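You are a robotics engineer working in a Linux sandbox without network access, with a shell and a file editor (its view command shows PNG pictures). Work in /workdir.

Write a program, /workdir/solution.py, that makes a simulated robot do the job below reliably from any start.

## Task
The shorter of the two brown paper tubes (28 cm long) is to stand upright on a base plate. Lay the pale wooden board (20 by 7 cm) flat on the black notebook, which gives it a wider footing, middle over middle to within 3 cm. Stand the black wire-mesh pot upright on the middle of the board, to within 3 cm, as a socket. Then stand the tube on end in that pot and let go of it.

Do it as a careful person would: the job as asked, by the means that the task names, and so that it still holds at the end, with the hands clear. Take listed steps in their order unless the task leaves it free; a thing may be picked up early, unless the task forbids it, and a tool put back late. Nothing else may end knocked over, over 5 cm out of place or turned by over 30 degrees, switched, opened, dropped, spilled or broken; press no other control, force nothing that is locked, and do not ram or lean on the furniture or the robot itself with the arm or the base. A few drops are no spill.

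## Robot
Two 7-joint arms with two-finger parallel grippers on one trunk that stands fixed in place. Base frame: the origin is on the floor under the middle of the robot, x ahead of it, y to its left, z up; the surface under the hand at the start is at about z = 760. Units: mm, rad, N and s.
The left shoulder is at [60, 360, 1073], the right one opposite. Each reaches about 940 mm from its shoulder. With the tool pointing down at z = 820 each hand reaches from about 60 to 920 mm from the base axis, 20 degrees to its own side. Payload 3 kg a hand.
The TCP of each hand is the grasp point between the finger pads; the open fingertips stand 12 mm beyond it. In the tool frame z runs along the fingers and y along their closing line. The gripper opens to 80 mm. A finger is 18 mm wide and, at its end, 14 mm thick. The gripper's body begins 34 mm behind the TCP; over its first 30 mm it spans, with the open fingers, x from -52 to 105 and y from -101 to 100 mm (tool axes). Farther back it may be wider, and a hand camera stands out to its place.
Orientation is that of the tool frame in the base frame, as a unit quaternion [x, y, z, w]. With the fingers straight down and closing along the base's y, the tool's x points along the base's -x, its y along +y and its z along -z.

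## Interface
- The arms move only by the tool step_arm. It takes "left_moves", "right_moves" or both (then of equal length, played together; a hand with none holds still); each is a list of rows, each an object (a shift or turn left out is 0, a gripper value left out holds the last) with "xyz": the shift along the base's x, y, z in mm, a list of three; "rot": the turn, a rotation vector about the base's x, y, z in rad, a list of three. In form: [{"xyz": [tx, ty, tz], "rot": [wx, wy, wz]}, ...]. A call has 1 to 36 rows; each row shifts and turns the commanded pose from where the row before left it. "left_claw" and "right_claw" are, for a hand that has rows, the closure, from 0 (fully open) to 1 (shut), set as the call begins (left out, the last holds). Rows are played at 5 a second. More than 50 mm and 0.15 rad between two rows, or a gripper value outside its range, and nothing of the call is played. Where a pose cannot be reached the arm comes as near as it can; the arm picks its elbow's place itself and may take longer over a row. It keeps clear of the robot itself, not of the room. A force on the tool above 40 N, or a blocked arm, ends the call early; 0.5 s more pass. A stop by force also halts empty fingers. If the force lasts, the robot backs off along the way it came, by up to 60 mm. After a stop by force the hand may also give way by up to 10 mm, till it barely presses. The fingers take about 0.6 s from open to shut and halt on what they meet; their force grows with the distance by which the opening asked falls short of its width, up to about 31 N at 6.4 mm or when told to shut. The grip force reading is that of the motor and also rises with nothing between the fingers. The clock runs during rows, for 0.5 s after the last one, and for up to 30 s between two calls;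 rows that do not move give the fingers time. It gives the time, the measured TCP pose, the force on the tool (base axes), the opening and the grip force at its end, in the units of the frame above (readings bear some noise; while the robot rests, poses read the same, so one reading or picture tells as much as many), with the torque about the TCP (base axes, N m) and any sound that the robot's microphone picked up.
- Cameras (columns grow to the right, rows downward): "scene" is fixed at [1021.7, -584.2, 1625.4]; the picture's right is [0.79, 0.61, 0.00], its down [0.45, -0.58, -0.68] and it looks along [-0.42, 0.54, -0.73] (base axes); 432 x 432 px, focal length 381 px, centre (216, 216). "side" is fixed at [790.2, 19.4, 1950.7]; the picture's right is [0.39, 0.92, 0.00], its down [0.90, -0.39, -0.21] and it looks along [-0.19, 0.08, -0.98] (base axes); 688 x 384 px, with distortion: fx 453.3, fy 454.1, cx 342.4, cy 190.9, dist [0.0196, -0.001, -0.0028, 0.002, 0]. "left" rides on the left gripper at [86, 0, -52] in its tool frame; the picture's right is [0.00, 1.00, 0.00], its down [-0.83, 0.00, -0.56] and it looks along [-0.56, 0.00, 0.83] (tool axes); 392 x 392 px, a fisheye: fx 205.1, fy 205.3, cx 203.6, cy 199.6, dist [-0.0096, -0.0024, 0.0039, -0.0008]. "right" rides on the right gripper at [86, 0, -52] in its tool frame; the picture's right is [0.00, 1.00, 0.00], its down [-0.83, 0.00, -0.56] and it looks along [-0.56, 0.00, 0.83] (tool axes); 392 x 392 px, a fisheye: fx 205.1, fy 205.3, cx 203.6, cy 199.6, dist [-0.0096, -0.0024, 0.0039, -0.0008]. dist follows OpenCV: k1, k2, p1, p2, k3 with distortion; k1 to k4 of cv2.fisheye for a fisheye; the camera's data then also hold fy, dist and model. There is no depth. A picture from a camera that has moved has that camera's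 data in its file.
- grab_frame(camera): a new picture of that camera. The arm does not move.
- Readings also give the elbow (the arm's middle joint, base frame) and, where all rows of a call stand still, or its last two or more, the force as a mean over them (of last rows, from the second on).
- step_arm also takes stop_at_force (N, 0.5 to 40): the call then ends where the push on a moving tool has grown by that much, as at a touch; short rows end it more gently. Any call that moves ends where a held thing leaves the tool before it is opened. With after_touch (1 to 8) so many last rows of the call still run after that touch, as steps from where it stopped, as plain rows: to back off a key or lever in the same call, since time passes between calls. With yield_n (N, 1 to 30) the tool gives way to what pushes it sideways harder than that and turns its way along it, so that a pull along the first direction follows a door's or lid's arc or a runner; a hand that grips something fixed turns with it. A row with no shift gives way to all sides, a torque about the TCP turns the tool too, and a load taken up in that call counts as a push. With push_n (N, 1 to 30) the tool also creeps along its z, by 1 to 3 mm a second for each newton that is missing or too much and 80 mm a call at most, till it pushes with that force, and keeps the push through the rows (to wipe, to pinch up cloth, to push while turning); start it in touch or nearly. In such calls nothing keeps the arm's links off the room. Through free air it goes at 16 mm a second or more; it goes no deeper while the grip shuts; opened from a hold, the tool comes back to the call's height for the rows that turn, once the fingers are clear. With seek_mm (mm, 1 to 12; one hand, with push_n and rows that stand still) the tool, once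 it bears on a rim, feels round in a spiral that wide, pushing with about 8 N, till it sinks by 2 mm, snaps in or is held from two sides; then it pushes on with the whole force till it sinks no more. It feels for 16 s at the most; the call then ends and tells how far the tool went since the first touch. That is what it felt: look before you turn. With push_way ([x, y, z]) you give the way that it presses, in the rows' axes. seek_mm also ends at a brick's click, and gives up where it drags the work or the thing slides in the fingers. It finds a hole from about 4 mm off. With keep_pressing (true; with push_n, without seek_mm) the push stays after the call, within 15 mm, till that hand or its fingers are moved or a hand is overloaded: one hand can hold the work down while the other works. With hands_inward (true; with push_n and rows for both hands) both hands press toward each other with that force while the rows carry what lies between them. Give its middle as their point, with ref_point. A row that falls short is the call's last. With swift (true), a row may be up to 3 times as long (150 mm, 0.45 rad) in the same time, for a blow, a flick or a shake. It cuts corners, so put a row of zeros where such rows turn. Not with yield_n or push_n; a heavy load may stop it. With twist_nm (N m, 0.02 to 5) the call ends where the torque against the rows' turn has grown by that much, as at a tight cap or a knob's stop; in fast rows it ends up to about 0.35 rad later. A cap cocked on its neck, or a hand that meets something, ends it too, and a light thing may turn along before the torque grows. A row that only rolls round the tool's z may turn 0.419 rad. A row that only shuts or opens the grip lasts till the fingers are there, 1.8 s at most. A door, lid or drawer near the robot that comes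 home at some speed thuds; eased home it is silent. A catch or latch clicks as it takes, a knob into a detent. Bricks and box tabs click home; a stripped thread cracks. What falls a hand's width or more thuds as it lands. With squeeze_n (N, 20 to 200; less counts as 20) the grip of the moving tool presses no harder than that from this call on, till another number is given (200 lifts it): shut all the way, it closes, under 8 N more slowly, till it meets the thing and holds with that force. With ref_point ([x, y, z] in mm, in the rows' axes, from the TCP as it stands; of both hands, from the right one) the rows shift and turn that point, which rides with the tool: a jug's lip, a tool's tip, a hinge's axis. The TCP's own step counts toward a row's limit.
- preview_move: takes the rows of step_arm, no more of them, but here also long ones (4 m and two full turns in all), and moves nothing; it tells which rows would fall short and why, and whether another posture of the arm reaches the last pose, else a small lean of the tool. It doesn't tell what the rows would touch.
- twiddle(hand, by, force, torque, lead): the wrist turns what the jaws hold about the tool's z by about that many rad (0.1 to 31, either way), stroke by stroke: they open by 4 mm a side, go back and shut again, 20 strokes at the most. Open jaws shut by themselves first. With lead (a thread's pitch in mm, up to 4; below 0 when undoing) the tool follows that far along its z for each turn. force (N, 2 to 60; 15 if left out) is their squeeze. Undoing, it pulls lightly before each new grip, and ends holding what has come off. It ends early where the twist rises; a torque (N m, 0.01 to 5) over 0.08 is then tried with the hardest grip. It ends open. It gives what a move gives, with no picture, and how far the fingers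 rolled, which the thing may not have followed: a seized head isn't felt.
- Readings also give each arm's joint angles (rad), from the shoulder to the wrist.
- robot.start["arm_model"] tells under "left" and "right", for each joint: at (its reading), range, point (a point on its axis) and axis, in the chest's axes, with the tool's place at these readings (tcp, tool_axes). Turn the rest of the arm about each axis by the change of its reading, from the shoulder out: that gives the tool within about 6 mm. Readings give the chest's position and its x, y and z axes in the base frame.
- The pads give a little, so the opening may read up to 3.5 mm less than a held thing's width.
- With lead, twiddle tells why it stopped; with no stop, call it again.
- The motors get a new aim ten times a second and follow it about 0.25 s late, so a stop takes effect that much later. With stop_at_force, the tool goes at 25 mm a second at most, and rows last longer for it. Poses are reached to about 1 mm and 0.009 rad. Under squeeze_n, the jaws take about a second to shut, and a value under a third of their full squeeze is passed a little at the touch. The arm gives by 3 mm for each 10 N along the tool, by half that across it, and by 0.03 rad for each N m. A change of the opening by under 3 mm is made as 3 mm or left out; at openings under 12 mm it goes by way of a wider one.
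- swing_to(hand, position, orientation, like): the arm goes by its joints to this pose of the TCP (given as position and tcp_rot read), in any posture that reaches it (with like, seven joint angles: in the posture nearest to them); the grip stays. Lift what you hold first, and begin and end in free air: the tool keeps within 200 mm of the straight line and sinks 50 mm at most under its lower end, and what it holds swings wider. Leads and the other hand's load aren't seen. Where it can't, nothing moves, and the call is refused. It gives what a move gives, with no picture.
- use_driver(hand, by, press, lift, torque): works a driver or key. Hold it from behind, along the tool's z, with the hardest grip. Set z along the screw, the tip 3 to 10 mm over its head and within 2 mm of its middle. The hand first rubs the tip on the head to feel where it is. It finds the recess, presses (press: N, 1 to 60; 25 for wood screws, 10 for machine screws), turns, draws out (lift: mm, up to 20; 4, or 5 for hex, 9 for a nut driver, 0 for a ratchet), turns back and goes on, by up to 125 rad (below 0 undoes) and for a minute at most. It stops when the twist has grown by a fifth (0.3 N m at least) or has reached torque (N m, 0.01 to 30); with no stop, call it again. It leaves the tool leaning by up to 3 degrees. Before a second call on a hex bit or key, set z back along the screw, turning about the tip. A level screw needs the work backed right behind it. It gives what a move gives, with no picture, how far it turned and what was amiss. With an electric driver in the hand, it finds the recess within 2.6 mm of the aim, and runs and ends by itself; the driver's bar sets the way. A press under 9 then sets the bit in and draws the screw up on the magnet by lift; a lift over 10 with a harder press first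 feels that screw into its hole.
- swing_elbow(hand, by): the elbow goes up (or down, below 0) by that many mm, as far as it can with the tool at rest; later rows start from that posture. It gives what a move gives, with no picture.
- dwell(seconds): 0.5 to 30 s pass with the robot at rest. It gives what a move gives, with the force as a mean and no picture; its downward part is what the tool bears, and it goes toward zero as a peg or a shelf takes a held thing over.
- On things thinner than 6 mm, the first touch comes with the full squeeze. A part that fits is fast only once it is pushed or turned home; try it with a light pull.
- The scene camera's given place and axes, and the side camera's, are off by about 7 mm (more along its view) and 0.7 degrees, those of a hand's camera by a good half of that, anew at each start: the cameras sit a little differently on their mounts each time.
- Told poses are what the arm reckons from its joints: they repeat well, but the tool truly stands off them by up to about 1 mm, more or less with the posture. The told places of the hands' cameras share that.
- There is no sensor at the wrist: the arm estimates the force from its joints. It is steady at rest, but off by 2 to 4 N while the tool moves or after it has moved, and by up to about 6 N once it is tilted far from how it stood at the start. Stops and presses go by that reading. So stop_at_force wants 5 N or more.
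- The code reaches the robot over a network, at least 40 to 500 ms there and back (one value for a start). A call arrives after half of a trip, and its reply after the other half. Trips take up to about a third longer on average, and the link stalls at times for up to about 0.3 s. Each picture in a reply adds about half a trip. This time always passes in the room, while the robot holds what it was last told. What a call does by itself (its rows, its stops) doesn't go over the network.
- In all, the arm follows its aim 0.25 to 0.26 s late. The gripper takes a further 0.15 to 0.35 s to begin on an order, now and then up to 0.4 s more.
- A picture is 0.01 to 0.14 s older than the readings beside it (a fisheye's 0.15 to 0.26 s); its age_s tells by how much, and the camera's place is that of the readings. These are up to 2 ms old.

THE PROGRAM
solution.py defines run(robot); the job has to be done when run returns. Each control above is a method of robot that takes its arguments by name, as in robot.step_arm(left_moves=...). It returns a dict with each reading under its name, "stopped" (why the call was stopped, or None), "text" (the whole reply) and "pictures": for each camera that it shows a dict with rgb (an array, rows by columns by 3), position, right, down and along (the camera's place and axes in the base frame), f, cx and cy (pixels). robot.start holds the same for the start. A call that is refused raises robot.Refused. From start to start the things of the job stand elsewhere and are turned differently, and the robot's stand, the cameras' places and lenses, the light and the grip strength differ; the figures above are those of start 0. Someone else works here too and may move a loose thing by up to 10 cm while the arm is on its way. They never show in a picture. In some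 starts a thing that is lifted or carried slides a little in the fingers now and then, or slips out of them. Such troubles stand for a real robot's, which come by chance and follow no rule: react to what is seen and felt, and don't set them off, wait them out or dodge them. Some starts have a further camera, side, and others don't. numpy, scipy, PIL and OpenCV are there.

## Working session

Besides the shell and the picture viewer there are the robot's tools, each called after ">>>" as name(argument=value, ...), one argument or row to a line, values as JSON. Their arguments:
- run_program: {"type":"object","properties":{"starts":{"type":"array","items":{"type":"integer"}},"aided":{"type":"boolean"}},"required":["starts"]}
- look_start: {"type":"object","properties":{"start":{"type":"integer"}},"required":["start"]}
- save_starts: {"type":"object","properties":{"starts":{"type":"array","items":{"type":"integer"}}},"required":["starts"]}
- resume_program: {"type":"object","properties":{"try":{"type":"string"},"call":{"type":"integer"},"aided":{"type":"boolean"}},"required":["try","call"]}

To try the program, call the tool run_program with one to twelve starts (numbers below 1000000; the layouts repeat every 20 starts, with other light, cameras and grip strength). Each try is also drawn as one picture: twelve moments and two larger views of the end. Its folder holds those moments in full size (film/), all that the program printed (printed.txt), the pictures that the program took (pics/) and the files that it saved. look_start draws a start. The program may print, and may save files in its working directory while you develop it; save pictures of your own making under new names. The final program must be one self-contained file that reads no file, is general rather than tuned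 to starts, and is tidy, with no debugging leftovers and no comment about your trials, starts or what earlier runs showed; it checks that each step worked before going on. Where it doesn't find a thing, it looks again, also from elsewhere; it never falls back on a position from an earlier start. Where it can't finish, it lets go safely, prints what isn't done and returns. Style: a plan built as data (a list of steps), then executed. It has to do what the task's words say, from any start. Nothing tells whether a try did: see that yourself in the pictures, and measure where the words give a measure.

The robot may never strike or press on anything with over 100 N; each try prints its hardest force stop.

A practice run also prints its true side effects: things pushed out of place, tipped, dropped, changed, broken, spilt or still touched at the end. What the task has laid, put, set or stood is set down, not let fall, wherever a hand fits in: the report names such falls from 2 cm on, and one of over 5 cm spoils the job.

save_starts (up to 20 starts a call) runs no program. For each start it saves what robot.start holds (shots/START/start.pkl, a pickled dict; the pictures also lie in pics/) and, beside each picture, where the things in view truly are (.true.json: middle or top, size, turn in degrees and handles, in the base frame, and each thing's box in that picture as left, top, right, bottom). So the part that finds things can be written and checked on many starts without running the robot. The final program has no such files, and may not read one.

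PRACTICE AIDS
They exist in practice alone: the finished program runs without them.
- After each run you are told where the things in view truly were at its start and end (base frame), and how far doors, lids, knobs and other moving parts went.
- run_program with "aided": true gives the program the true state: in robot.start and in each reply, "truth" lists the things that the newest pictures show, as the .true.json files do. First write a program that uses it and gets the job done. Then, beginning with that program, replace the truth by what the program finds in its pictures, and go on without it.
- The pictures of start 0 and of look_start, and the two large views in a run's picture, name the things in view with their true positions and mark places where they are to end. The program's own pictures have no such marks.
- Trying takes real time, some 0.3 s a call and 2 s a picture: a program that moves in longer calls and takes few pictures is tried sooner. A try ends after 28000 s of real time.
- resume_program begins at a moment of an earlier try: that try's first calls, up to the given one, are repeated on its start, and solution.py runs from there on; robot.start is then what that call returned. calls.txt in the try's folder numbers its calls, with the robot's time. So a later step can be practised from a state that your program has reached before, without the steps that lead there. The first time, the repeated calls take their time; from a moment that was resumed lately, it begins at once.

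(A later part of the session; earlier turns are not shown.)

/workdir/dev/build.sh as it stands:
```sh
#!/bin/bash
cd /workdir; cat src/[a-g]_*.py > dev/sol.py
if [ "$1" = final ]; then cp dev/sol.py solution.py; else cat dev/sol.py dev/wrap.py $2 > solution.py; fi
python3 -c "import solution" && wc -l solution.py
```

```bash
cd /workdir && cat src/d_hands.py src/e_plan.py
```

```text
# ---------------------------------------------------------------- hands
# A tool pose also has six coordinates: x, y, z, twist, roll and pitch. The twist is the heading
# of the hand's camera side. It stays between 0 and a full turn, so the wrist never winds up.

FINGERS_DOWN = np.diag([1.0, -1.0, -1.0])
CAMERA_IN_TOOL = np.array([86.0, 0, -52])
FULL_OPENING = 80.0
HIGH_HOVER, LOW_HOVER = 140, 55     # how far short of a grip the hand stops to look


def tool_pose(place):
    place = np.asarray(place, float)
    rotation = turn(place[..., 3:4] * Z) @ FINGERS_DOWN @ turn(place[..., 4:5] * X + place[..., 5:6] * Y)
    return pose_at(place[..., :3], rotation)


def tool_place(pose):
    axis = np.cross(-Z, pose[..., :3, 2])
    lean = axis * (np.arctan2(length(axis), -pose[..., 2, 2]) / (length(axis) + 1e-9))[..., None]
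    upright = turn(-lean) @ pose[..., :3, :3]
    twist = heading(upright[..., 0]) % (2 * np.pi)
    return np.concatenate([pose[..., :3, 3], twist[..., None], np.einsum("...ji,...j", upright, lean)[..., :2]], -1)


def drawn_back(pose, distance):
    return pose @ pose_at(-distance * Z)


def path_through(way, pace=20, swing=0.1):
    """Poses along a way, at most pace mm and swing rad apart."""
    places = tool_place(np.array(way))
    pieces = [places[:1]]
    for a, b in zip(places, places[1:]):
        count = int(max(length(b[:3] - a[:3]) / pace, length(b[3:] - a[3:]) / swing)) + 1
        pieces.append(np.linspace(a, b, count + 1)[1:])
    return tool_pose(np.vstack(pieces))


def rows_along(path):
    shifts = np.diff(path[:, :3, 3], axis=0)
    turns = Rotation.from_matrix(path[1:, :3, :3] @ path[:-1, :3, :3].transpose(0, 2, 1)).as_rotvec()
    return [{"xyz": xyz, "rot": rot} for xyz, rot in zip(shifts.tolist(), turns.tolist())]


def hand_boxes(opening):
    """Fingers, palm, wrist and camera mount, as (pose in the tool frame, half sizes)."""
    fingers = [((0, side * (opening / 2 + 12), -11), (11, 12, 23)) for side in (1, -1)]
    body = [((0, 0, -92), (34, 105, 58)), ((0, 0, -210), (120, 120, 60)), ((26, 0, -92), (82, 45, 58))]
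    return [(pose_at(middle), np.array(half, float)) for middle, half in fingers + body]


def collides(poses, boxes, points, margin=0):
    """For each tool pose, whether a box that rides on the tool meets a point or the table."""
    hit = np.zeros(len(poses), bool)
    for box, half in boxes:
        placed = poses @ box
        local = (points - placed[:, None, :3, 3]) @ placed[:, :3, :3]
        hit |= (abs(local) < half + margin).all(-1).any(-1) | (lowest(placed, half) < TABLE_Z + margin)
    return hit


class Hand:
    def __init__(self, robot, readings, name, side):
        self.robot, self.readings, self.name, self.side = robot, readings, name, side
        self.shoulder = np.array([60, 360 * side, 1073])
        self.park_pose = tool_pose([650, 340 * side, 1080, np.pi, 0, 0])
        self.camera_shift = np.zeros(3)
        self.load = None        # the thing that it holds
        self.load_pose = None   # in the tool frame

    @property
    def pose(self):
        rotation = Rotation.from_quat(self.readings[self.name + "_tcp_rot"]).as_matrix()
        return pose_at(self.readings[self.name + "_position"], rotation)

    @property
    def opening(self):
        return self.readings[self.name + "_opening"]

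    def points(self, pose):
        return np.vstack([to_world(pose @ box, box_points(half + 15, 35)) for box, half in hand_boxes(FULL_OPENING)])

    def picture(self):
        data = self.robot.grab_frame(camera=self.name)["pictures"][self.name]
        return Picture(data, self.pose[:3, :3] @ self.camera_shift)

    def calibrate_camera(self):
        """Learn how far the camera sits off its told place, from where it sees the finger pads."""
        seeds = self.pose @ pose_at(box_points([14, 14, 14], 1.5))
        seen, score = fit(lambda eyes: pad_strokes(self.opening), [self.picture()], seeds, 1.2, np.eye(6)[:3])
        if score > 0.55:
            self.camera_shift -= to_local(self.pose, seen[:3, 3])

    def stretch(self, poses):
        """How far the wrist is from the shoulder; the straight arm spans 719."""
        wrist = drawn_back(poses, 207)[..., :3, 3] - self.shoulder
        along = (wrist * poses[..., :3, 2]).sum(-1)
        return np.hypot(along, length(np.cross(wrist, poses[..., :3, 2])) - 88)

    def strain(self, poses):
        """How awkward the poses are for the arm; infinite where they are out of the question."""
        twist, roll, pitch = np.moveaxis(tool_place(poses)[..., 3:], -1, 0)
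        easy_twist = np.pi + heading(poses[..., :3, 3] - self.shoulder) + 1.5 * self.side * np.maximum(pitch, 0)
        stretch = np.maximum(self.stretch(poses), self.stretch(drawn_back(poses, HIGH_HOVER)))
        strain = (np.maximum(stretch - 600, 0) / 55) ** 2 + ((twist - easy_twist) / 1.2) ** 2
        strain += 4 * np.minimum(np.hypot(roll, pitch), 0.6) + 4 * abs(roll)
        possible = (stretch < 710) & (abs(twist - np.pi) < 2.9) & (pitch > -1.1) & (poses[..., 2, 2] < 0.4)
        return np.where(possible, strain, np.inf)

    def reaches(self, way):
        rows = rows_along(path_through([self.pose, *way], 1000, 0.4))
        try:
            return "fall short" not in self.robot.preview_move(**{self.name + "_moves": rows})["text"]
        except self.robot.Refused:
            return False

    def play(self, rows, opening=None, **options):
        """Play the rows; tell whether a touch ended them."""
        if opening is not None:
            options[self.name + "_claw"] = 1 - opening / FULL_OPENING
        for first in range(0, len(rows), 36):
            try:
                self.readings.update(self.robot.step_arm(**{self.name + "_moves": rows[first:first + 36]}, **options))
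            except self.robot.Refused as refusal:
                raise Setback(f"a move of the {self.name} hand was refused: {refusal}") from refusal
            stopped = self.readings["stopped"] or ""
            if self.load and ("left the tool" in stopped or self.opening < 1):
                lost, self.load = self.load, None
                raise Setback(f"the {lost.name} slipped out of the fingers")
            if "as much as was asked" in stopped:
                return True
            if stopped:
                raise Setback(f"the {self.name} hand was stopped: {stopped}")
        return False

    def move(self, way, pace=30, **options):
        """Go through the poses at pace mm a row; tell whether a touch ended the move."""
        touched = self.play(rows_along(path_through([self.pose, *way], pace)) + [{}], **options)
        if not touched and length(self.pose[:3, 3] - way[-1][:3, 3]) > 8:
            raise Setback(f"the {self.name} hand fell short of its pose")
        return touched

    def set_fingers(self, opening, **options):
        self.play([{}] * 5, opening, **options)


# ---------------------------------------------------------------- the plan
# A hold is a pose of the tool in the thing's frame, with a cost: the lower, the safer the hold.

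def board_holds():
    """Across its width, the fingertips just short of its underside."""
    along, twist, pitch = grid([0, 30, -30, 55, -55], angles(2), [0, -0.35, 0.35]).T
    return tool_pose(np.c_[along, 0 * along, 8.5 + 7 * abs(pitch), twist, 0 * along, pitch]), (along / 25) ** 2


def pot_holds():
    """By its rim, one finger inside. Leaning holds also suit a pot that lies on its side."""
    around, side, lean = grid(angles(24), [1, -1], [0, 0.3, 0.6, 0.85]).T
    twist = around + side * np.pi / 2
    position = 38.5 * toward(around) + lean[:, None] * (8 * toward(twist) + 7 * Z) + 35 * Z
    return tool_pose(np.c_[position, twist, 0 * lean, -lean]), 2 * lean


def tube_holds():
    """Across it, a little off its middle, so that its longer part hangs down when it is turned."""
    holds, costs = [], []
    for along, cost in ((22, 0), (45, 2), (70, 5)):
        holds.append(pose_at(rotation=TUBE.alike) @ pose_at([-4, 0, along], turn(-np.pi / 2 * Y) @ FINGERS_DOWN))
        costs.append(np.full(len(TUBE.alike), cost))
    return np.vstack(holds), np.concatenate(costs)


@dataclass(frozen=True, eq=False)
class Step:
    words: str
    thing: Thing
    base: Optional[Thing]   # None: back on the table, where it was first seen
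    holds: tuple
    opening: float          # of the fingers before and after the hold
    held_opening: tuple     # the least and most opening that shows a hold
    squeeze: float
    height: float           # of the thing's middle over the base's middle, when done
    off_middle: float       # the most that counts as done
    lean: float             # likewise
    wipe: float = 0         # how far the opened hand slides down, to free a pad that has caught in a thin wall


PLAN = [
    Step("lay the board flat on the middle of the notebook", BOARD, NOTEBOOK, board_holds(),
         opening=74, held_opening=(54, 64), squeeze=200, height=12.5, off_middle=20, lean=0.05),
    Step("stand the pot upright on the middle of the board", POT, BOARD, pot_holds(),
         opening=38, held_opening=(1, 12), squeeze=200, height=55, off_middle=18, lean=0.08),
    Step("stand the tube on end in the pot", TUBE, POT, tube_holds(),
         opening=80, held_opening=(36, 58), squeeze=20, height=95.5, off_middle=30, lean=0.3, wipe=24),
]
```

```bash
cd /workdir && cat src/f_scene.py src/g_job.py
```

```text
# ---------------------------------------------------------------- the scene

TABLE_SPOTS = grid(np.arange(480, 1000, 12.0), np.arange(-660, 720, 12.0))
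SURE, FOUND = 0.72, 0.52    # the match that ends a search at once, and the least that counts as a find


class Scene:
    """Where the things that are not in a hand were last seen."""

    def __init__(self, hands):
        self.hands = hands
        self.poses = {}
        self.seen_from = {}     # how far off the camera was
        self.homes = {}

    def points(self, thing):
        return to_world(self.poses[thing], thing.points())

    def obstacles(self, ignored=None):
        return np.vstack([np.zeros((0, 3))] + [self.points(thing) for thing in self.poses if thing is not ignored])

    def hide_others(self, pictures, thing):
        boxes = [(pose, other.half) for other, pose in self.poses.items() if other is not thing]
        for hand in self.hands:
            boxes += [(hand.pose @ box, half) for box, half in hand_boxes(hand.opening)[:4]]
            if hand.load not in (None, thing):
                boxes.append((hand.pose @ hand.load_pose, hand.load.half))
        for picture in pictures:
            picture.hide_behind(boxes)

    def settled(self, thing, poses):
        """The poses let down onto the table, or onto the flat thing that is under their middle."""
        support = np.full(len(poses), TABLE_Z)
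        for flat in (NOTEBOOK, BOARD):
            if flat in self.poses and THINGS.index(flat) < THINGS.index(thing):
                over = (abs(to_local(self.poses[flat], poses[:, :3, 3])[:, :2]) < flat.half[:2]).all(-1)
                support[over] = self.poses[flat][2, 3] + flat.half[2]
        return shifted(poses, (support - thing.bottom(poses))[:, None] * Z)

    def refine(self, thing, pictures, pose):
        """The best match near a pose. It leans, as on an edge, only where that matches clearly better."""
        pose, score = fit(thing.strokes, pictures, pose[None], 4, thing.freedom(pose, resting=True))
        leaning, better = fit(thing.strokes, pictures, pose[None], 7, thing.freedom(pose, resting=False))
        leans = length(np.cross(pose[:3, 2], leaning[:3, 2])) * thing.half.max() > 5
        if leans and better - 0.08 > max(score, 0.58) and -5 < thing.bottom(leaning) - TABLE_Z < 35:
            return leaning, better - 0.08
        return pose, score

    def search(self, thing, pictures, spots):
        """The best match among all the ways that the thing can rest at these spots."""
        seeds = pose_at(np.c_[spots, 0 * spots[:, 0]][:, None], thing.stances).reshape(-1, 4, 4)
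        pose, _ = fit(thing.strokes, pictures, self.settled(thing, seeds), 9, thing.freedom(seeds[-1], resting=True))
        return self.refine(thing, pictures, pose)

    def find(self, thing, pictures):
        """Bring a thing's pose up to date, or forget it if it is gone; tell whether it was seen."""
        self.hide_others(pictures, thing)
        known = self.poses.get(thing)
        if known is None:
            pose, score = self.search(thing, pictures, TABLE_SPOTS)
        elif share_in_view(thing.strokes, pictures, known) < 0.4:
            return False
        else:
            pose, score = self.refine(thing, pictures, known)
            score += 0.15
            if score < SURE:
                nearby = self.search(thing, pictures, known[:2, 3] + box_points([120, 120], 10))
                pose, score = max((pose, score), nearby, key=lambda found: found[1])
        if score < FOUND:
            self.poses.pop(thing, None)
            return False
        self.note(thing, pose, min(length(picture.eye - pose[:3, 3]) for picture in pictures))
        return True

    def note(self, thing, pose, seen_from):
        """Take a new pose, unless a nearer look gave one that agrees with it."""
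        known = self.poses.get(thing)
        if known is not None:
            if seen_from > 1.2 * self.seen_from[thing] and thing.apart(known, pose) < 0.025 * seen_from:
                return
            alike = pose @ pose_at(rotation=thing.alike)
            pose = alike[abs(alike - known)[:, :3, :3].sum((1, 2)).argmin()]
        self.poses[thing], self.seen_from[thing] = pose, seen_from
        self.homes.setdefault(thing, pose)

    def steady(self, picture, thing):
        """Correct a picture's aim, so that it shows a known thing just where that is."""
        self.hide_others([picture], thing)
        across = np.c_[picture.axes[:2], np.zeros((2, 3))]
        seen, score = fit(thing.strokes, [picture], self.poses[thing][None], 3, across)
        if score > FOUND:
            picture.eye = picture.eye + self.poses[thing][:3, 3] - seen[:3, 3]

    def find_load(self, hand, pictures):
        """Bring up to date how the load sits between the pads, along which it can slide and pivot."""
        thing, tool = hand.load, hand.pose
        self.hide_others(pictures, thing)
        along, deeper, pivot = grid(np.arange(-36, 37, 4), np.arange(-8, 21, 4), np.arange(-8, 9) * 0.035).T
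        seeds = tool @ pose_at(np.c_[along, 0 * along, deeper], turn(pivot[:, None] * Y)) @ hand.load_pose
        x, y, z = tool[:3, :3].T
        freedom = np.array([np.r_[x, 0 * x], np.r_[z, 0 * z], np.r_[0 * y, y / thing.half.max()]])
        pose, score = fit(thing.strokes, pictures, seeds, 3, freedom)
        if score > max(FOUND, match(thing.strokes, pictures, (tool @ hand.load_pose)[None])[0] + 0.04):
            hand.load_pose = np.linalg.inv(tool) @ pose

    def goals(self, step):
        """The poses in which the step may leave its thing."""
        if step.base is None:
            homes = shifted(self.homes[step.thing], np.array([0, 70, -70, 140, -140])[:, None] * Y)
            others = [self.points(thing) for thing in self.poses if thing is not step.thing]
            goal = min(homes, key=lambda home: sum(
                (abs(to_local(home, points)) < step.thing.half + 30).all(-1).sum() for points in others))
        elif step.base in self.poses:
            base = self.poses[step.base]
            goal = pose_at(base[:3, 3] + step.height * Z, turn(heading(base[:3, 0]) * Z))
        else:
            raise Setback(f"the {step.base.name} is not to be seen")
        return goal @ pose_at(rotation=step.thing.alike)

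    def in_place(self, step):
        if step.thing not in self.poses or step.base not in self.poses:
            return False
        pose = self.poses[step.thing]
        offset = pose[:3, 3] - self.poses[step.base][:3, 3]
        upright = abs(pose[2, 2]) > np.cos(step.lean)
        return upright and length(offset[:2]) < step.off_middle and abs(offset[2] - step.height) < 8

    def covers_notebook(self, thing):
        known = thing in self.poses and NOTEBOOK in self.poses
        return known and length(self.points(thing)[:, :2] - self.poses[NOTEBOOK][:2, 3]).min() < 65


# ---------------------------------------------------------------- doing it

CARRY_LEVEL = TABLE_Z + 72  # a load's lowest point passes this high, over what lies about
TOUCH_FORCE = 6
ROUNDS = 16
OTHER_VIEWS = [     # the left tool's coordinates for looking again; the right one mirrors them
    (640, 170, 1150, np.pi, 0, 0),
    (480, 260, 1090, np.pi - 0.7, 0, -0.7),
    (600, 560, 1080, np.pi, 0, 0),
    (730, 300, 1110, np.pi, 0, -0.4),
]


class Job:
    def __init__(self, robot):
        readings = dict(robot.start)
        self.hands = [Hand(robot, readings, "left", 1), Hand(robot, readings, "right", -1)]
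        self.scene = Scene(self.hands)
        self.set_down = set()   # the things that a hand has set down on their bases
        self.blocked = []       # tool poses on the way to which the hand met something
        self.busy = None        # the hand that is among the things, with its step

    def other(self, hand):
        return self.hands[hand is self.hands[0]]

    def look(self):
        return [hand.picture() for hand in self.hands]

    def steps_left(self):
        """The steps from the first one that does not hold."""
        for index, step in enumerate(PLAN):
            if step.thing not in self.set_down or not self.scene.in_place(step):
                return PLAN[index:]
        return []

    def next_step(self):
        """The first step that is left, unless the thing of a later one has to be put out of its way."""
        first, *later = self.steps_left()
        for step in reversed(later):
            if len(self.scene.poses) == len(THINGS) and self.scene.covers_notebook(step.thing):
                return aside(step)
        return first

    # ---- choosing ways

    def empty_way(self, hand, target):
        """The way for an empty hand that comes least near to anything, and whether it is clear."""
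        other = self.other(hand)
        points, options = np.vstack([self.scene.obstacles(), other.points(other.pose)]), []
        for height in (0, 1000, 1150):
            way = [shifted(pose, max(height - pose[2, 3], 0) * Z) for pose in (hand.pose, target)] + [target]
            hits = collides(path_through([hand.pose, *way]), hand_boxes(FULL_OPENING), points, 10).sum()
            options.append((hits, height, way))
        hits, _, way = min(options, key=lambda option: option[:2])
        return way, hits == 0

    def loaded_way(self, hand, step, start, load_pose, rest):
        """The lowest clear way that lifts the load and brings it over its resting place, if any."""
        def raised(pose, level):
            return shifted(pose, max(level - step.thing.bottom(pose @ load_pose), 0) * Z)

        base_top = self.scene.poses[step.base][2, 3] + step.base.half[2] if step.base else TABLE_Z
        over = raised(rest, max(CARRY_LEVEL, base_top + 36))
        points = self.scene.obstacles(step.thing)
        ending = path_through([over, rest, drawn_back(rest, HIGH_HOVER)])
        if collides(ending, hand_boxes(step.opening), points).any() or hand.stretch(ending).max() > 712:
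            return None
        back = (start - over)[:3, 3] * [1, 1, 0]
        for rise, pull in grid([0, 25, 50, 80, 120, 160], [0, 60, 120]):
            lifted = raised(start, CARRY_LEVEL + rise)
            inward = pull * toward(heading(hand.shoulder - over[:3, 3]))
            turned = raised(shifted(over, back * 110 / max(length(back), 110) + inward), CARRY_LEVEL + rise)
            middle = tool_place(lifted)
            middle[[0, 1, 3]] = (middle + tool_place(turned))[[0, 1, 3]] / 2
            way = [lifted, shifted(tool_pose(middle), inward / 2), turned, over]
            path = path_through(way)
            if (hand.stretch(path).max() < 712 and step.thing.bottom(path @ load_pose).min() > CARRY_LEVEL - 5
                    and not collides(path, hand_boxes(step.opening), points, 8).any()
                    and not collides(path, [(load_pose, step.thing.half)], points, step.thing.half.max() / 6).any()):
                return way
        return None

    def rest_costs(self, hand, step, start, load_pose):
        rests = self.scene.goals(step) @ np.linalg.inv(load_pose)
        return rests, hand.strain(rests) + 0.6 * abs(tool_place(rests)[:, 3] - tool_place(start)[3])

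    def choose_rest(self, hand, step, start, load_pose, lead_in=()):
        """A way for the load and the tool's pose at its resting place, both within reach, if any."""
        rests, costs = self.rest_costs(hand, step, start, load_pose)
        for index in np.argsort(costs)[:min(5, np.isfinite(costs).sum())]:
            rest = rests[index]
            way = self.loaded_way(hand, step, start, load_pose, rest)
            if way and hand.reaches([*lead_in, *way, rest, drawn_back(rest, HIGH_HOVER)]):
                return way, rest
        return None

    def choose_hold(self, step):
        """The easiest hand and hold with which the whole step can be done, and the way of that hand."""
        options = []
        for hand in self.hands:
            grasps = self.scene.poses[step.thing] @ step.holds[0]
            costs = hand.strain(grasps) + step.holds[1]
            for pose in self.blocked:
                costs += 20 * (abs(grasps - pose) * [100, 100, 100, 1] < 20).all((1, 2))
            for hold, grasp, cost in zip(step.holds[0], grasps, costs):
                if np.isfinite(cost):
                    cost += self.rest_costs(hand, step, grasp, np.linalg.inv(hold))[1].min()
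                    options.append((cost, hand, hold, grasp))
        tries = 0
        for cost, hand, hold, grasp in sorted(options, key=lambda option: option[0]):
            if tries == 16 or np.isinf(cost):
                break
            descent = path_through([drawn_back(grasp, HIGH_HOVER), grasp])
            if collides(descent, hand_boxes(step.opening), self.scene.obstacles(step.thing)).any():
                continue
            tries += 1
            approach, clear = self.empty_way(hand, descent[0])
            if clear and hand.reaches([*approach, grasp]):
                carry = self.choose_rest(hand, step, grasp, np.linalg.inv(hold), [*approach, grasp])
                if carry:
                    return hand, hold, approach, [grasp, *carry[0], carry[1], drawn_back(carry[1], HIGH_HOVER)]
        raise Setback(f"neither hand has a free way to take and place the {step.thing.name}")

    # ---- moving and looking

    def park(self):
        for hand in sorted(self.hands, key=lambda hand: hand.pose[2, 3]):
            with suppress(Setback):
                hand.move(self.empty_way(hand, hand.park_pose)[0], opening=FULL_OPENING)

    def survey(self):
        """Look for all things; look from elsewhere while one of them is missing."""
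        pictures = self.look()
        for thing in list(self.scene.poses):
            self.scene.find(thing, pictures)
        for view in [None, *OTHER_VIEWS]:
            missing = [thing for thing in THINGS if thing not in self.scene.poses]
            if view and missing:
                for hand in self.hands:
                    x, y, z, twist, roll, pitch = view
                    place = [x, hand.side * y, z, np.pi + hand.side * (twist - np.pi), roll, pitch]
                    way, clear = self.empty_way(hand, tool_pose(place))
                    if clear and hand.reaches(way):
                        hand.move(way)
                pictures = self.look()
            for thing in missing:
                self.scene.find(thing, pictures)

    def post_watcher(self, watcher, target, route):
        """Bring the free hand's camera to where it sees the target, clear of the other hand's route."""
        path = path_through(route, 40, 0.3)
        for distance, bearing in grid([310, 390, 470], watcher.side * np.radians([145, 125, 160, 105])):
            pose = tool_pose([0, 0, 0, bearing, 0, -0.8])
            eye = np.r_[target[:2], 1020] + distance * toward(bearing)
            pose = shifted(pose, eye - pose[:3, :3] @ CAMERA_IN_TOOL)
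            way, clear = self.empty_way(watcher, pose)
            if clear and not collides(path, hand_boxes(FULL_OPENING)[2:], watcher.points(pose), 25).any():
                if watcher.reaches(way):
                    watcher.move(way)
                    return

    # ---- one step

    def take(self, hand, step, hold):
        """Close in on the thing until two looks agree on where it is, then grip it."""
        thing, planned = step.thing, self.scene.poses[step.thing]
        for hover in (HIGH_HOVER, LOW_HOVER, LOW_HOVER, LOW_HOVER):
            before = self.scene.poses[thing]
            hand.move([drawn_back(before @ hold, hover)], pace=20)
            if not self.scene.find(thing, [hand.picture()]) or thing.apart(planned, self.scene.poses[thing]) > 25:
                raise Setback(f"the {thing.name} is not where it was seen before")
            if hover == LOW_HOVER and thing.apart(before, self.scene.poses[thing]) < 5:
                break
        else:
            raise Setback(f"the {thing.name} does not keep still")
        grasp = self.scene.poses[thing] @ hold
        hand.move([drawn_back(grasp, LOW_HOVER - 10), grasp], pace=5, stop_at_force=TOUCH_FORCE + 2)
        if length(hand.pose[:3, 3] - grasp[:3, 3]) > 5:
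            self.blocked.append(grasp)
            raise Setback(f"the hand met something on its way down to the {thing.name}")
        self.set_down.discard(thing)
        del self.scene.poses[thing]
        hand.set_fingers(0, squeeze_n=step.squeeze)
        if not step.held_opening[0] < hand.opening < step.held_opening[1]:
            hand.set_fingers(step.opening)
            raise Setback(f"the fingers got no hold on the {thing.name}")
        hand.load, hand.load_pose = thing, np.linalg.inv(hold)

    def bring_over(self, hand, step):
        """Carry the load until a look shows it right over its place; give the tool's pose at rest."""
        for attempt in range(7):
            carry = self.choose_rest(hand, step, hand.pose, hand.load_pose)
            if not carry:
                raise Setback(f"there is no free way to set the {step.thing.name} down")
            way, rest = carry
            level = shifted(rest, (hand.pose[2, 3] - rest[2, 3]) * Z)
            if attempt > 0 and step.thing.apart(hand.pose @ hand.load_pose, level @ hand.load_pose) < 4:
                return rest
            hand.move(way, pace=20)
            watching = self.other(hand).picture()
            if step.base and self.scene.find(step.base, [watching]):
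                self.scene.steady(watching, step.base)
            if step.base and self.next_step() is not step:
                raise Setback(f"the {step.base.name} is no longer in its place")
            self.scene.find_load(hand, [watching] if step.thing is TUBE else [watching, hand.picture()])
        raise Setback(f"the {step.thing.name} does not stay lined up")

    def put(self, hand, step):
        """Lower the load until it is felt to stand where it should, and only then let go."""
        for _ in range(3):
            rest = self.bring_over(hand, step)
            over = shifted(rest, (hand.pose[2, 3] - rest[2, 3] - 5) * Z)
            touched = (hand.move([over, shifted(rest, 12 * Z)], pace=5, stop_at_force=TOUCH_FORCE)
                       or hand.move([shifted(rest, -15 * Z)], pace=2, stop_at_force=TOUCH_FORCE))
            if touched and hand.pose[2, 3] - rest[2, 3] < 15:
                self.scene.note(step.thing, rest @ hand.load_pose, np.inf)
                hand.load = None
                hand.set_fingers(step.opening)
                if step.wipe:
                    hand.move([shifted(drawn_back(hand.pose, step.wipe / 5), -step.wipe * Z)], pace=4)
                return
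        raise Setback(f"the {step.thing.name} does not come to rest at the right height")

    def carry_out(self, step):
        print(f"Next: {step.words}.")
        if step.thing not in self.scene.poses:
            raise Setback(f"the {step.thing.name} is not to be seen")
        hand, hold, approach, route = self.choose_hold(step)
        self.post_watcher(self.other(hand), self.scene.goals(step)[0, :3, 3], [*approach, *route])
        self.busy = hand, step
        hand.move(approach, opening=step.opening)
        self.take(hand, step, hold)
        self.put(hand, step)
        self.withdraw()
        if step.base:
            self.set_down.add(step.thing)
            self.check(step)

    def check(self, step):
        if not self.scene.find(step.thing, self.look()):
            self.scene.poses.pop(step.thing, None)
        if not self.scene.in_place(step):
            raise Setback(f"the {step.thing.name} is not seen in its place")

    def withdraw(self):
        """Draw the busy hand back; whatever it still holds is set down first."""
        if self.busy is None:
            return
        (hand, step), self.busy = self.busy, None
        with suppress(Setback):
            if hand.load:
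                self.put(hand, aside(step))
        with suppress(Setback):
            if hand.load:
                drop = hand.load.bottom(hand.pose @ hand.load_pose) - TABLE_Z + 10
                hand.move([shifted(hand.pose, -drop * Z)], pace=4, stop_at_force=TOUCH_FORCE)
        with suppress(Setback):
            if hand.load:
                hand.load = None
                hand.set_fingers(step.opening)
            hand.move([drawn_back(hand.pose, 120)], pace=15)


def aside(step):
    return replace(step, words=f"put the {step.thing.name} aside", base=None, wipe=step.wipe / 5)


def run(robot):
    job = Job(robot)
    job.park()
    for hand in job.hands:
        hand.calibrate_camera()
    for _ in range(ROUNDS):
        try:
            job.survey()
            if job.steps_left():
                job.carry_out(job.next_step())
        except Setback as setback:
            print(f"Setback: {setback}.")
        finally:
            job.withdraw()
            job.park()
        if not job.steps_left():
            print("Done.")
            return
    for step in job.steps_left():
        print(f"Not done: {step.words}.")
```

```bash
cd /workdir && python3 - <<'E'
import json,glob
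for s in (0,1,5,9,13):
    fs=sorted(glob.glob(f'shots/{s}/pics/*scene*.true.json'))
    d=json.load(open(fs[0]))
    d=d if isinstance(d,list) else d.get('things',d)
    print(s,[(t['name'],t.get('size')) for t in d])
E
cat dev/brief.sh; dev/build.sh dev
```

```text
0 [('scrap board', [200.0, 60.0, 12.0]), ('notebook', [155.0, 210.0, 13.0]), ('pen pot', [80.0, 80.0, 98.0]), ('short kraft paper roll', [283.0, 56.0, 56.0]), ('stapler arm', None)]
1 [('scrap board', [200.0, 60.0, 12.0]), ('notebook', [155.0, 210.0, 13.0]), ('pen pot', [80.0, 80.0, 98.0]), ('short kraft paper roll', [283.0, 56.0, 56.0])]
5 [('scrap board', [200.0, 60.0, 12.0]), ('notebook', [155.0, 210.0, 13.0]), ('pen pot', [80.0, 80.0, 98.0]), ('short kraft paper roll', [283.0, 56.0, 56.0])]
9 [('scrap board', [200.0, 60.0, 12.0]), ('notebook', [155.0, 210.0, 13.0]), ('pen pot', [80.0, 80.0, 98.0]), ('short kraft paper roll', [283.0, 56.0, 56.0])]
13 [('scrap board', [200.0, 60.0, 12.0]), ('notebook', [155.0, 210.0, 13.0]), ('pen pot', [80.0, 80.0, 98.0]), ('short kraft paper roll', [283.0, 56.0, 56.0]), ('stapler arm', None), ('glue nozzle cap', [30.0, 30.0, 46.0]), ('stapler', [150.0, 38.0, 32.0]), ('bone folder', [150.0, 22.0, 7.0]), ('glue stick cap', [26.0, 25.0, 24.0]), ('white glue bottle', [58.0, 40.0, 126.0])]
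#!/bin/bash
# brief.sh dir : loads, setbacks and their lead-up
for d in "$@"; do echo "== $d"; grep -E -B${B:-2} "SETBACK|CRASH|preview" $d/res.txt | cut -c1-200; grep -E " load " $d/res.txt | cut -c1-150; done
1030 solution.py
```

>>> run_program(
  starts=[0,1,2,3,4,5],
  aided=true,
)

```text
start 0: the program ran to its end; ended at 176 s after 91 calls; force stops 0; side effects: none; picture: runs/018_start0/film.png
truly, at the start (base frame, mm): scrap board middle [705.0, -344.0, 766.0], turned 90.0 degrees; notebook middle [678.0, -135.0, 766.0], turned -90.0 degrees; pen pot middle [728.0, 498.0, 809.0], turned 172.0 degrees; short kraft paper roll middle [693.0, 234.0, 788.0], turned 172.0 degrees; stapler arm middle [885.0, -78.0, 801.0], turned to -0.0 degrees (shut 0.0, open 9.0)
truly, at the end (base frame, mm): scrap board middle [677.0, -141.0, 779.0], turned 0.0 degrees; notebook middle [678.0, -135.0, 766.0], turned -90.0 degrees; pen pot middle [676.0, -141.0, 834.0], turned 179.0 degrees; short kraft paper roll middle [677.0, -138.0, 930.0], turned -144.0 degrees; glue stick cap middle [935.0, -350.0, 842.0], turned -70.0 degrees; bone folder middle [855.0, -315.0, 763.0], turned 96.0 degrees; glue nozzle cap middle [975.0, -230.0, 896.0], turned -110.0 degrees; glue stick middle [935.0, -350.0, 804.0], turned -70.0 degrees; spare slat middle [855.0, 470.0, 762.0], turned 91.0 degrees; spring clamp arm middle [917.0, -470.0, 773.0], turned to -0.0 degrees (shut 0.0, open 36.0); white glue bottle middle [975.0, -230.0, 823.0], turned -110.0 degrees; spring clamp middle [914.0, -501.0, 773.0], turned 2.0 degrees; stapler arm middle [885.0, -78.0, 801.0], turned to -0.0 degrees (shut 0.0, open 9.0)
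truly, parts that move: stapler arm turns from 0 (shut) to 9 (open) degrees: -0 at the start, -0 to -0 on the way, -0 at the end; spring clamp arm turns from 0 (shut) to 36 (open) degrees: -0 at the start, -0 to -0 on the way, -0 at the end; binder clip handle turns from 0 (shut) to 42 (open) degrees: -0 at the start, -0 to -0 on the way, -0 at the end; spring clamp arm turns from 0 (shut) to 36 (open) degrees: -0 at the start, -0 to -0 on the way, -0 at the end; spring clamp arm turns from 0 (shut) to 36 (open) degrees: -0 at the start, -0 to -0 on the way, -0 at the end; binder clip handle turns from 0 (shut) to 42 (open) degrees: -0 at the start, -0 to -0 on the way, -0 at the end; binder clip handle turns from 0 (shut) to 42 (open) degrees: -0 at the start, -0 to -0 on the way, -0 at the end
Done.

start 1: the program ran to its end; ended at 238 s after 126 calls; force stops 0; side effects: none; picture: runs/018_start1/film.png
truly, at the start (base frame, mm): scrap board middle [763.0, -301.0, 766.0], turned 90.0 degrees; notebook middle [705.0, 12.0, 766.0], turned -41.0 degrees; pen pot middle [780.0, 360.0, 809.0], turned 25.0 degrees; short kraft paper roll middle [790.0, 190.0, 788.0], turned -180.0 degrees
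truly, at the end (base frame, mm): scrap board middle [708.0, 10.0, 779.0], turned 49.0 degrees; notebook middle [705.0, 12.0, 766.0], turned -41.0 degrees; pen pot middle [706.0, 10.0, 834.0], turned 16.0 degrees; short kraft paper roll middle [706.0, 11.0, 930.0], turned -139.0 degrees; glue stick cap middle [935.0, -350.0, 842.0], turned -70.0 degrees; bone folder middle [855.0, -315.0, 763.0], turned 96.0 degrees; glue nozzle cap middle [975.0, -230.0, 896.0], turned -110.0 degrees; glue stick middle [935.0, -350.0, 804.0], turned -70.0 degrees; spare slat middle [855.0, 470.0, 762.0], turned 91.0 degrees; spring clamp arm middle [917.0, -470.0, 773.0], turned to -0.0 degrees (shut 0.0, open 36.0); white glue bottle middle [975.0, -230.0, 823.0], turned -110.0 degrees; spring clamp middle [914.0, -501.0, 773.0], turned 2.0 degrees; stapler arm middle [885.0, -78.0, 801.0], turned to -0.0 degrees (shut 0.0, open 9.0)
truly, parts that move: spring clamp arm turns from 0 (shut) to 36 (open) degrees: -0 at the start, -0 to -0 on the way, -0 at the end; stapler arm turns from 0 (shut) to 9 (open) degrees: -0 at the start, -0 to -0 on the way, -0 at the end; spring clamp arm turns from 0 (shut) to 36 (open) degrees: -0 at the start, -0 to -0 on the way, -0 at the end; spring clamp arm turns from 0 (shut) to 36 (open) degrees: -0 at the start, -0 to -0 on the way, -0 at the end; binder clip handle turns from 0 (shut) to 42 (open) degrees: -0 at the start, -0 to -0 on the way, -0 at the end; binder clip handle turns from 0 (shut) to 42 (open) degrees: -0 at the start, -0 to -0 on the way, -0 at the end; left glasses arm turns from 0 (shut) to 72 (open) degrees: 0 at the start, 0 to 0 on the way, 0 at the end
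Setback: the board slipped out of the fingers.
Setback: the board slipped out of the fingers.
Done.

start 2: the program ran to its end; ended at 155 s after 87 calls; force stops 0; side effects: none; picture: runs/018_start2/film.png
truly, at the start (base frame, mm): scrap board middle [644.0, -365.0, 766.0], turned 90.0 degrees; notebook middle [680.0, -35.0, 766.0], turned -66.0 degrees; pen pot middle [604.0, 408.0, 809.0], turned -71.0 degrees; short kraft paper roll middle [790.0, 190.0, 788.0], turned -180.0 degrees; glue stick cap middle [935.0, -350.0, 842.0], turned -70.0 degrees; glue nozzle cap middle [975.0, -230.0, 896.0], turned -110.0 degrees; bone folder middle [855.0, -315.0, 763.0], turned 96.0 degrees; glue stick middle [935.0, -350.0, 804.0], turned -70.0 degrees; stapler arm middle [885.0, -79.0, 801.0], turned to -0.0 degrees (shut 0.0, open 9.0)
truly, at the end (base frame, mm): scrap board middle [679.0, -40.0, 779.0], turned 26.0 degrees; notebook middle [680.0, -35.0, 766.0], turned -66.0 degrees; pen pot middle [686.0, -39.0, 834.0], turned -74.0 degrees; short kraft paper roll middle [691.0, -38.0, 930.0], turned -156.0 degrees; glue stick cap middle [935.0, -350.0, 842.0], turned -70.0 degrees; bone folder middle [855.0, -315.0, 763.0], turned 96.0 degrees; glue nozzle cap middle [975.0, -230.0, 896.0], turned -110.0 degrees; glue stick middle [935.0, -350.0, 804.0], turned -70.0 degrees; spare slat middle [855.0, 470.0, 762.0], turned 91.0 degrees; spring clamp arm middle [917.0, -470.0, 773.0], turned to -0.0 degrees (shut 0.0, open 36.0); white glue bottle middle [975.0, -230.0, 823.0], turned -110.0 degrees; spring clamp middle [914.0, -501.0, 773.0], turned 2.0 degrees; stapler arm middle [885.0, -79.0, 801.0], turned to -0.0 degrees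 (shut 0.0, open 9.0)
truly, parts that move: stapler arm turns from 0 (shut) to 9 (open) degrees: -0 at the start, -0 to -0 on the way, -0 at the end; spring clamp arm turns from 0 (shut) to 36 (open) degrees: -0 at the start, -0 to -0 on the way, -0 at the end; spring clamp arm turns from 0 (shut) to 36 (open) degrees: -0 at the start, -0 to -0 on the way, -0 at the end; spring clamp arm turns from 0 (shut) to 36 (open) degrees: -0 at the start, -0 to -0 on the way, -0 at the end; binder clip handle turns from 0 (shut) to 42 (open) degrees: -0 at the start, -0 to -0 on the way, -0 at the end; binder clip handle turns from 0 (shut) to 42 (open) degrees: -0 at the start, -0 to -0 on the way, -0 at the end; left glasses arm turns from 0 (shut) to 72 (open) degrees: 0 at the start, 0 to 0 on the way, 0 at the end
Done.

start 3: the program ran to its end; ended at 206 s after 110 calls; force stops 0; side effects: none; picture: runs/018_start3/film.png
truly, at the start (base frame, mm): scrap board middle [841.0, -358.0, 766.0], turned 90.0 degrees; notebook middle [782.0, -9.0, 766.0], turned 170.0 degrees; pen pot middle [711.0, 455.0, 809.0], turned 100.0 degrees; short kraft paper roll middle [840.0, 190.0, 788.0], turned -180.0 degrees; stapler arm middle [935.0, -78.0, 801.0], turned to -0.0 degrees (shut 0.0, open 9.0); glue nozzle cap middle [1025.0, -230.0, 896.0], turned -110.0 degrees
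truly, at the end (base frame, mm): scrap board middle [784.0, -3.0, 779.0], turned 80.0 degrees; notebook middle [782.0, -9.0, 766.0], turned 170.0 degrees; pen pot middle [784.0, 1.0, 834.0], turned 105.0 degrees; short kraft paper roll middle [784.0, 2.0, 930.0], turned -123.0 degrees; bone folder middle [905.0, -315.0, 763.0], turned 96.0 degrees; glue stick cap middle [985.0, -350.0, 842.0], turned -70.0 degrees; spare slat middle [905.0, 470.0, 762.0], turned 91.0 degrees; glue nozzle cap middle [1025.0, -230.0, 896.0], turned -110.0 degrees; glue stick middle [985.0, -350.0, 804.0], turned -70.0 degrees
truly, parts that move: stapler arm turns from 0 (shut) to 9 (open) degrees: -0 at the start, -0 to -0 on the way, -0 at the end; spring clamp arm turns from 0 (shut) to 36 (open) degrees: -0 at the start, -0 to -0 on the way, -0 at the end; spring clamp arm turns from 0 (shut) to 36 (open) degrees: -0 at the start, -0 to -0 on the way, -0 at the end; binder clip handle turns from 0 (shut) to 42 (open) degrees: -0 at the start, -0 to -0 on the way, -0 at the end; binder clip handle turns from 0 (shut) to 42 (open) degrees: -0 at the start, -0 to -0 on the way, -0 at the end; left glasses arm turns from 0 (shut) to 72 (open) degrees: 0 at the start, 0 to 0 on the way, 0 at the end; spring clamp arm turns from 0 (shut) to 36 (open) degrees: -0 at the start, -0 to -0 on the way, -0 at the end; binder clip handle turns from 0 (shut) to 42 (open) degrees: -0 at the start, -0 to -0 on the way, -0 at the end
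Setback: there is no free way to set the board down.
Done.

start 4: the program ran to its end; ended at 177 s after 87 calls; force stops 0; side effects: none; picture: runs/018_start4/film.png
truly, at the start (base frame, mm): scrap board middle [841.0, -410.0, 766.0], turned 90.0 degrees; notebook middle [716.0, -106.0, 766.0], turned 140.0 degrees; pen pot middle [772.0, 280.0, 809.0], turned -119.0 degrees; short kraft paper roll middle [840.0, 140.0, 788.0], turned -180.0 degrees
truly, at the end (base frame, mm): scrap board middle [722.0, -111.0, 779.0], turned 50.0 degrees; notebook middle [716.0, -106.0, 766.0], turned 140.0 degrees; pen pot middle [722.0, -110.0, 834.0], turned -121.0 degrees; short kraft paper roll middle [721.0, -109.0, 930.0], turned -122.0 degrees; bone folder middle [905.0, -365.0, 763.0], turned 96.0 degrees; glue stick cap middle [985.0, -400.0, 842.0], turned -70.0 degrees; spare slat middle [905.0, 420.0, 762.0], turned 91.0 degrees; glue nozzle cap middle [1025.0, -280.0, 896.0], turned -110.0 degrees; glue stick middle [985.0, -400.0, 804.0], turned -70.0 degrees
truly, parts that move: spring clamp arm turns from 0 (shut) to 36 (open) degrees: -0 at the start, -0 to -0 on the way, -0 at the end; spring clamp arm turns from 0 (shut) to 36 (open) degrees: -0 at the start, -0 to -0 on the way, -0 at the end; stapler arm turns from 0 (shut) to 9 (open) degrees: -0 at the start, -0 to -0 on the way, -0 at the end; binder clip handle turns from 0 (shut) to 42 (open) degrees: -0 at the start, -0 to -0 on the way, -0 at the end; binder clip handle turns from 0 (shut) to 42 (open) degrees: -0 at the start, -0 to -0 on the way, -0 at the end; left glasses arm turns from 0 (shut) to 72 (open) degrees: 0 at the start, 0 to 0 on the way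, 0 at the end; binder clip handle turns from 0 (shut) to 42 (open) degrees: -0 at the start, -0 to -0 on the way, -0 at the end
Done.

start 5: the program ran to its end; ended at 175 s after 82 calls; force stops 0; side effects: none; picture: runs/018_start5/film.png
truly, at the start (base frame, mm): scrap board middle [701.0, -333.0, 766.0], turned 90.0 degrees; notebook middle [713.0, -5.0, 766.0], turned -176.0 degrees; pen pot middle [677.0, 364.0, 809.0], turned 86.0 degrees; short kraft paper roll middle [846.0, 340.0, 788.0], turned -88.0 degrees
truly, at the end (base frame, mm): scrap board middle [713.0, -4.0, 779.0], turned 93.0 degrees; notebook middle [713.0, -5.0, 766.0], turned -176.0 degrees; pen pot middle [713.0, -3.0, 834.0], turned 79.0 degrees; short kraft paper roll middle [711.0, -1.0, 930.0], turned -155.0 degrees; bone folder middle [905.0, -315.0, 763.0], turned 96.0 degrees; glue stick cap middle [985.0, -350.0, 842.0], turned -70.0 degrees; spare slat middle [905.0, 470.0, 762.0], turned 91.0 degrees; glue nozzle cap middle [1025.0, -230.0, 896.0], turned -110.0 degrees; glue stick middle [985.0, -350.0, 804.0], turned -70.0 degrees
truly, parts that move: spring clamp arm turns from 0 (shut) to 36 (open) degrees: -0 at the start, -0 to -0 on the way, -0 at the end; stapler arm turns from 0 (shut) to 9 (open) degrees: -0 at the start, -0 to -0 on the way, -0 at the end; spring clamp arm turns from 0 (shut) to 36 (open) degrees: -0 at the start, -0 to -0 on the way, -0 at the end; binder clip handle turns from 0 (shut) to 42 (open) degrees: -0 at the start, -0 to -0 on the way, -0 at the end; binder clip handle turns from 0 (shut) to 42 (open) degrees: -0 at the start, -0 to -0 on the way, -0 at the end; binder clip handle turns from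 0 (shut) to 42 (open) degrees: -0 at the start, -0 to -0 on the way, -0 at the end
Done.
```

```bash
cd /workdir && cut -c1-220 runs/018_start3/res.txt | head -60; B=3 dev/brief.sh runs/018_start1
```

```text
   2.4 #1   mv r 9 [649, -340, 1080] [180, 0, 0] op80.0/0 F [0, 0, -2] 
   5.4 #2   mv l 12 [650, 340, 1080] [180, 0, 0] op80.0/0 F [-1, -1, 0] 
   5.4 #3 calib left [-2.2, -0.7, 4.6] [0.82]
   5.4 #4 calib right [-3.6, -1.7, 4.2] [0.8]
   5.4 #6 find notebook [2, 3] True [0.8, 0.8, 0.78] [781, -10, 766] yaw 80 lean 0.0 err [-1.4, -0.9, 0.5]
   5.4 #6 find board [2, 3] True [0.66, 0.66, 0.7] [841, -358, 766] yaw 90 lean 0.0 err [-0.3, 0.1, 0.0]
   5.4 #6 find pot [2, 3] True [0.68, 0.68, 0.69] [713, 454, 809] yaw 0 lean 0.0 err [1.8, -1.4, 0.0]
   5.4 #6 find tube [2, 3] True [0.68, 0.68, 0.74] [844, 185, 788] yaw 1 lean 90.0 err [3.6, -4.6, 0.0]
   5.4 #6 STEP lay the board flat on the middle of the notebook
  24.0 #10   mv l 14 [606, 111, 1046] [145, 0, -46] op80.0/0 F [-1, 1, 1] 
  28.8 #11   mv r 19 [840, -389, 915] [270, 0, 0] op74.1/0 F [0, -1, 0] 
  29.8 #12   mv r 2 [841, -388, 914] [270, 0, 0] op74.1/0 F [-1, 0, 1] 
  29.8 #13 find board [4] True [0.89, 0.9] [841, -356, 766] yaw 90 lean 0.0 err [0.3, 1.7, 0.0]
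  32.0 #14   mv r 6 [842, -387, 829] [270, 0, 0] op74.1/0 F [-2, -1, 0] 
  32.0 #15 find board [5] True [0.92, 0.92] [842, -357, 766] yaw 90 lean 0.0 err [0.7, 1.2, 0.0]
  35.4 #16   mv r 12 [842, -386, 774] [270, 0, 0] op74.1/0 F [0, -1, 0] 
  37.4 #17   mv r 5 [842, -386, 774] [270, 0, 0] op59.3/34 F [0, -1, 0] 
  43.2 #19   mv r 25 [774, -40, 847] [260, 0, 0] op59.3/34 F [0, -2, 0]  board[779, -12, 836]y80t3
  43.2 #20 find notebook [6] True [0.76, 0.74] [781, -13, 766] yaw 80 lean 0.0 err [-0.7, -4.1, 0.5]
  43.2 #21 load board [6, 7] [0.77] prior 0.60 NEW 10.2 [779, -13, 839] yaw 80 lean 4.5 err [-0.3, 0.0, 2.8]
  43.2 #21 SETBACK there is no free way to set the board down
  48.2 #22   mv r 20 [775, -40, 788] [260, 0, 0] op59.3/34 F [0, -1, 2] stopped in row 17 (right hand): TOUCH board[780, -12, 779]y80t0
  50.0 #23   mv r 5 [775, -40, 788] [260, 0, 0] op74.3/0 F [1, -1, 1] 
  52.4 #24   mv r 9 [775, -39, 908] [260, 0, 0] op74.3/0 F [0, -1, 0] 
  56.6 #25   mv r 17 [650, -340, 1080] [180, 0, 0] op80.0/0 F [0, -1, 2] 
  60.1 #26   mv l 14 [650, 340, 1080] [180, 0, 0] op80.0/0 F [1, 0, 0] 
  60.1 #28 find notebook [8, 9] True [0.65, 0.71] [781, -13, 766] yaw 80 lean 0.0 err [-0.7, -4.1, 0.5]
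  60.1 #28 find pot [8, 9] True [0.68, 0.7] [713, 453, 809] yaw 0 lean 0.0 err [1.9, -1.9, 0.0]
  60.1 #28 find tube [8, 9] True [0.68, 0.74] [843, 186, 788] yaw 1 lean 90.0 err [2.6, -4.0, 0.0]
  60.1 #28 find board [8, 9] True [0.77, 0.77, 0.78] [782, -13, 779] yaw 80 lean 0.0 err [1.6, -1.3, 0.0]
  60.1 #28 STEP lay the board flat on the middle of the notebook
  68.7 #31   mv r 18 [773, -62, 921] [260, 0, -20] op74.1/0 F [0, 0, 1] 
  69.7 #32   mv r 2 [774, -60, 921] [260, 0, -20] op74.1/0 F [0, 0, 0] 
  69.7 #33 find board [10] True [0.92, 0.93] [780, -11, 779] yaw 80 lean 0.0 err [0.1, 1.0, 0.0]
  71.9 #34   mv r 6 [776, -30, 842] [260, 0, -20] op74.1/0 F [-1, -2, 0] 
  71.9 #35 find board [11] True [0.81, 0.96] [780, -11, 779] yaw 80 lean 0.0 err [-0.1, 0.8, 0.0]
  75.6 #36   mv r 13 [780, -11, 790] [260, 0, -20] op74.1/0 F [-1, 1, 0] 
  77.6 #37   mv r 5 [780, -11, 790] [260, 0, -20] op59.3/34 F [-1, 0, 0] 
  79.7 #39   mv r 7 [782, -13, 848] [260, 0, -20] op59.3/34 F [0, 0, -1]  board[782, -15, 837]y80t0
  79.7 #40 find notebook [12] True [0.64, 0.68] [781, -13, 766] yaw 80 lean 0.0 err [-0.7, -4.1, 0.5]
  79.7 #41 load board [12, 13] [0.71] prior 0.67 NEW 14.0 [779, -26, 838] yaw 80 lean 0.9 err [-2.7, -10.8, 1.3]
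  82.4 #43   mv r 5 [784, 0, 848] [260, 0, -20] op59.3/34 F [-2, -1, -1]  board[783, -2, 837]y80t1
  82.4 #44 find notebook [14] True [0.6, 0.65] [781, -13, 766] yaw 80 lean 0.0 err [-0.7, -4.1, 0.5]
  82.4 #45 load board [14, 15] [0.7] prior 0.68 kept [781, -13, 838] yaw 80 lean 0.3 err [-1.8, -11.0, 1.4]
  86.4 #47   mv r 12 [783, 0, 800] [260, 0, -19] op59.3/34 F [0, 1, 0]  board[783, -2, 790]y80t1
  88.7 #48   mv r 15 [784, -1, 790] [260, 0, -19] op59.3/34 F [-1, 0, -1] stopped in row 8 (right hand): TOUCH board[784, -2, 779]y80t0
  90.5 #49   mv r 5 [784, -1, 790] [260, 0, -19] op74.3/0 F [-1, 0, -1] 
  92.9 #50   mv r 9 [777, -39, 904] [260, 0, -19] op74.3/0 F [0, 0, 1] 
  92.9 #52 find board [16, 17] True [0.84, 0.87] [784, -1, 779] yaw 80 lean 0.0 err [-0.3, 1.8, 0.0]
  98.4 #53   mv r 18 [649, -339, 1079] [180, 0, 0] op80.0/0 F [0, 0, 0] 
  99.8 #54   mv l 4 [650, 340, 1080] [180, 0, 0] op80.0/0 F [1, -1, 0] 
  99.8 #56 find notebook [18, 19] True [0.71, 0.73] [781, -13, 766] yaw 80 lean 0.0 err [-0.7, -4.1, 0.5]
  99.8 #56 find pot [18, 19] True [0.69, 0.7] [714, 453, 809] yaw 0 lean 0.0 err [2.6, -1.6, 0.0]
  99.8 #56 find tube [18, 19] True [0.7, 0.73] [843, 186, 788] yaw 1 lean 90.0 err [2.9, -3.8, 0.0]
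  99.8 #56 find board [18, 19] True [0.77, 0.78] [784, -1, 779] yaw 80 lean 0.0 err [-0.3, 1.8, 0.0]
  99.8 #56 STEP stand the pot upright on the middle of the board
 106.5 #60   mv r 19 [730, -208, 1046] [255, 0, -46] op80.0/0 F [-1, -2, -1] 
 109.1 #61   mv l 10 [669, 490, 980] [181, 0, -17] op38.0/0 F [0, 0, -1] 
 110.1 #62   mv l 2 [669, 491, 980] [182, 0, -17] op38.0/0 F [1, 1, 0] 
 110.1 #63 find pot [20] True [0.84, 0.85] [713, 453, 809] yaw 0 lean 0.0 err [2.4, -1.6, 0.0]
== runs/018_start1
  35.8 #16   mv r 13 [764, -302, 775] [270, 0, 0] op74.1/0 F [2, 1, 0] 
  37.8 #17   mv r 5 [764, -302, 775] [270, 0, 0] op59.3/33 F [2, 1, 1]  board[765, -301, 766]y90t0
  40.8 #19   mv r 23 [743, -190, 847] [248, 0, 0] op6.5/0 F [0, -1, 1] stopped in row 11 (right hand): the held thing left the tool board[748, -216, 766]y71t0
  40.8 #19 SETBACK the board slipped out of the fingers
--
  77.2 #38 find notebook [10] True [0.7, 0.81] [707, 7, 766] yaw 49 lean 0.0 err [2.0, -4.5, 0.5]
  77.2 #39 load board [10, 11] [0.74] prior 0.75 kept [706, 10, 838] yaw 50 lean 0.1 err [-0.3, -1.2, -0.4]
  79.8 #41   mv r 12 [707, 7, 835] [229, 0, 0] op47.8/0 F [2, -1, -1] stopped in row 4 (right hand): the held thing left the tool board[707, 9, 779]y49t0
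  79.8 #41 SETBACK the board slipped out of the fingers
  77.2 #39 load board [10, 11] [0.74] prior 0.75 kept [706, 10, 838] yaw 50 lean 0.1 err [-0.3, -1.2, -0.4]
 114.2 #61 load board [16, 17] [0.7] prior 0.71 kept [706, 8, 838] yaw 49 lean 0.3 err [-0.6, -2.2, -0.1]
 158.9 #87 load pot [24, 25] [0.79] prior 0.72 NEW 1.5 [708, 8, 883] yaw 50 lean 0.4 err [1.6, -1.3, 0.9]
 208.2 #113 load tube [32] [0.69] prior 0.33 NEW 15.6 [706, 6, 1049] yaw -88 lean 1.7 err [-0.7, -1.9, -0.0]
 210.8 #116 load tube [33] [0.64] prior 0.63 kept [707, 9, 1061] yaw -151 lean 0.4 err [-0.7, -1.9, 0.5]
```

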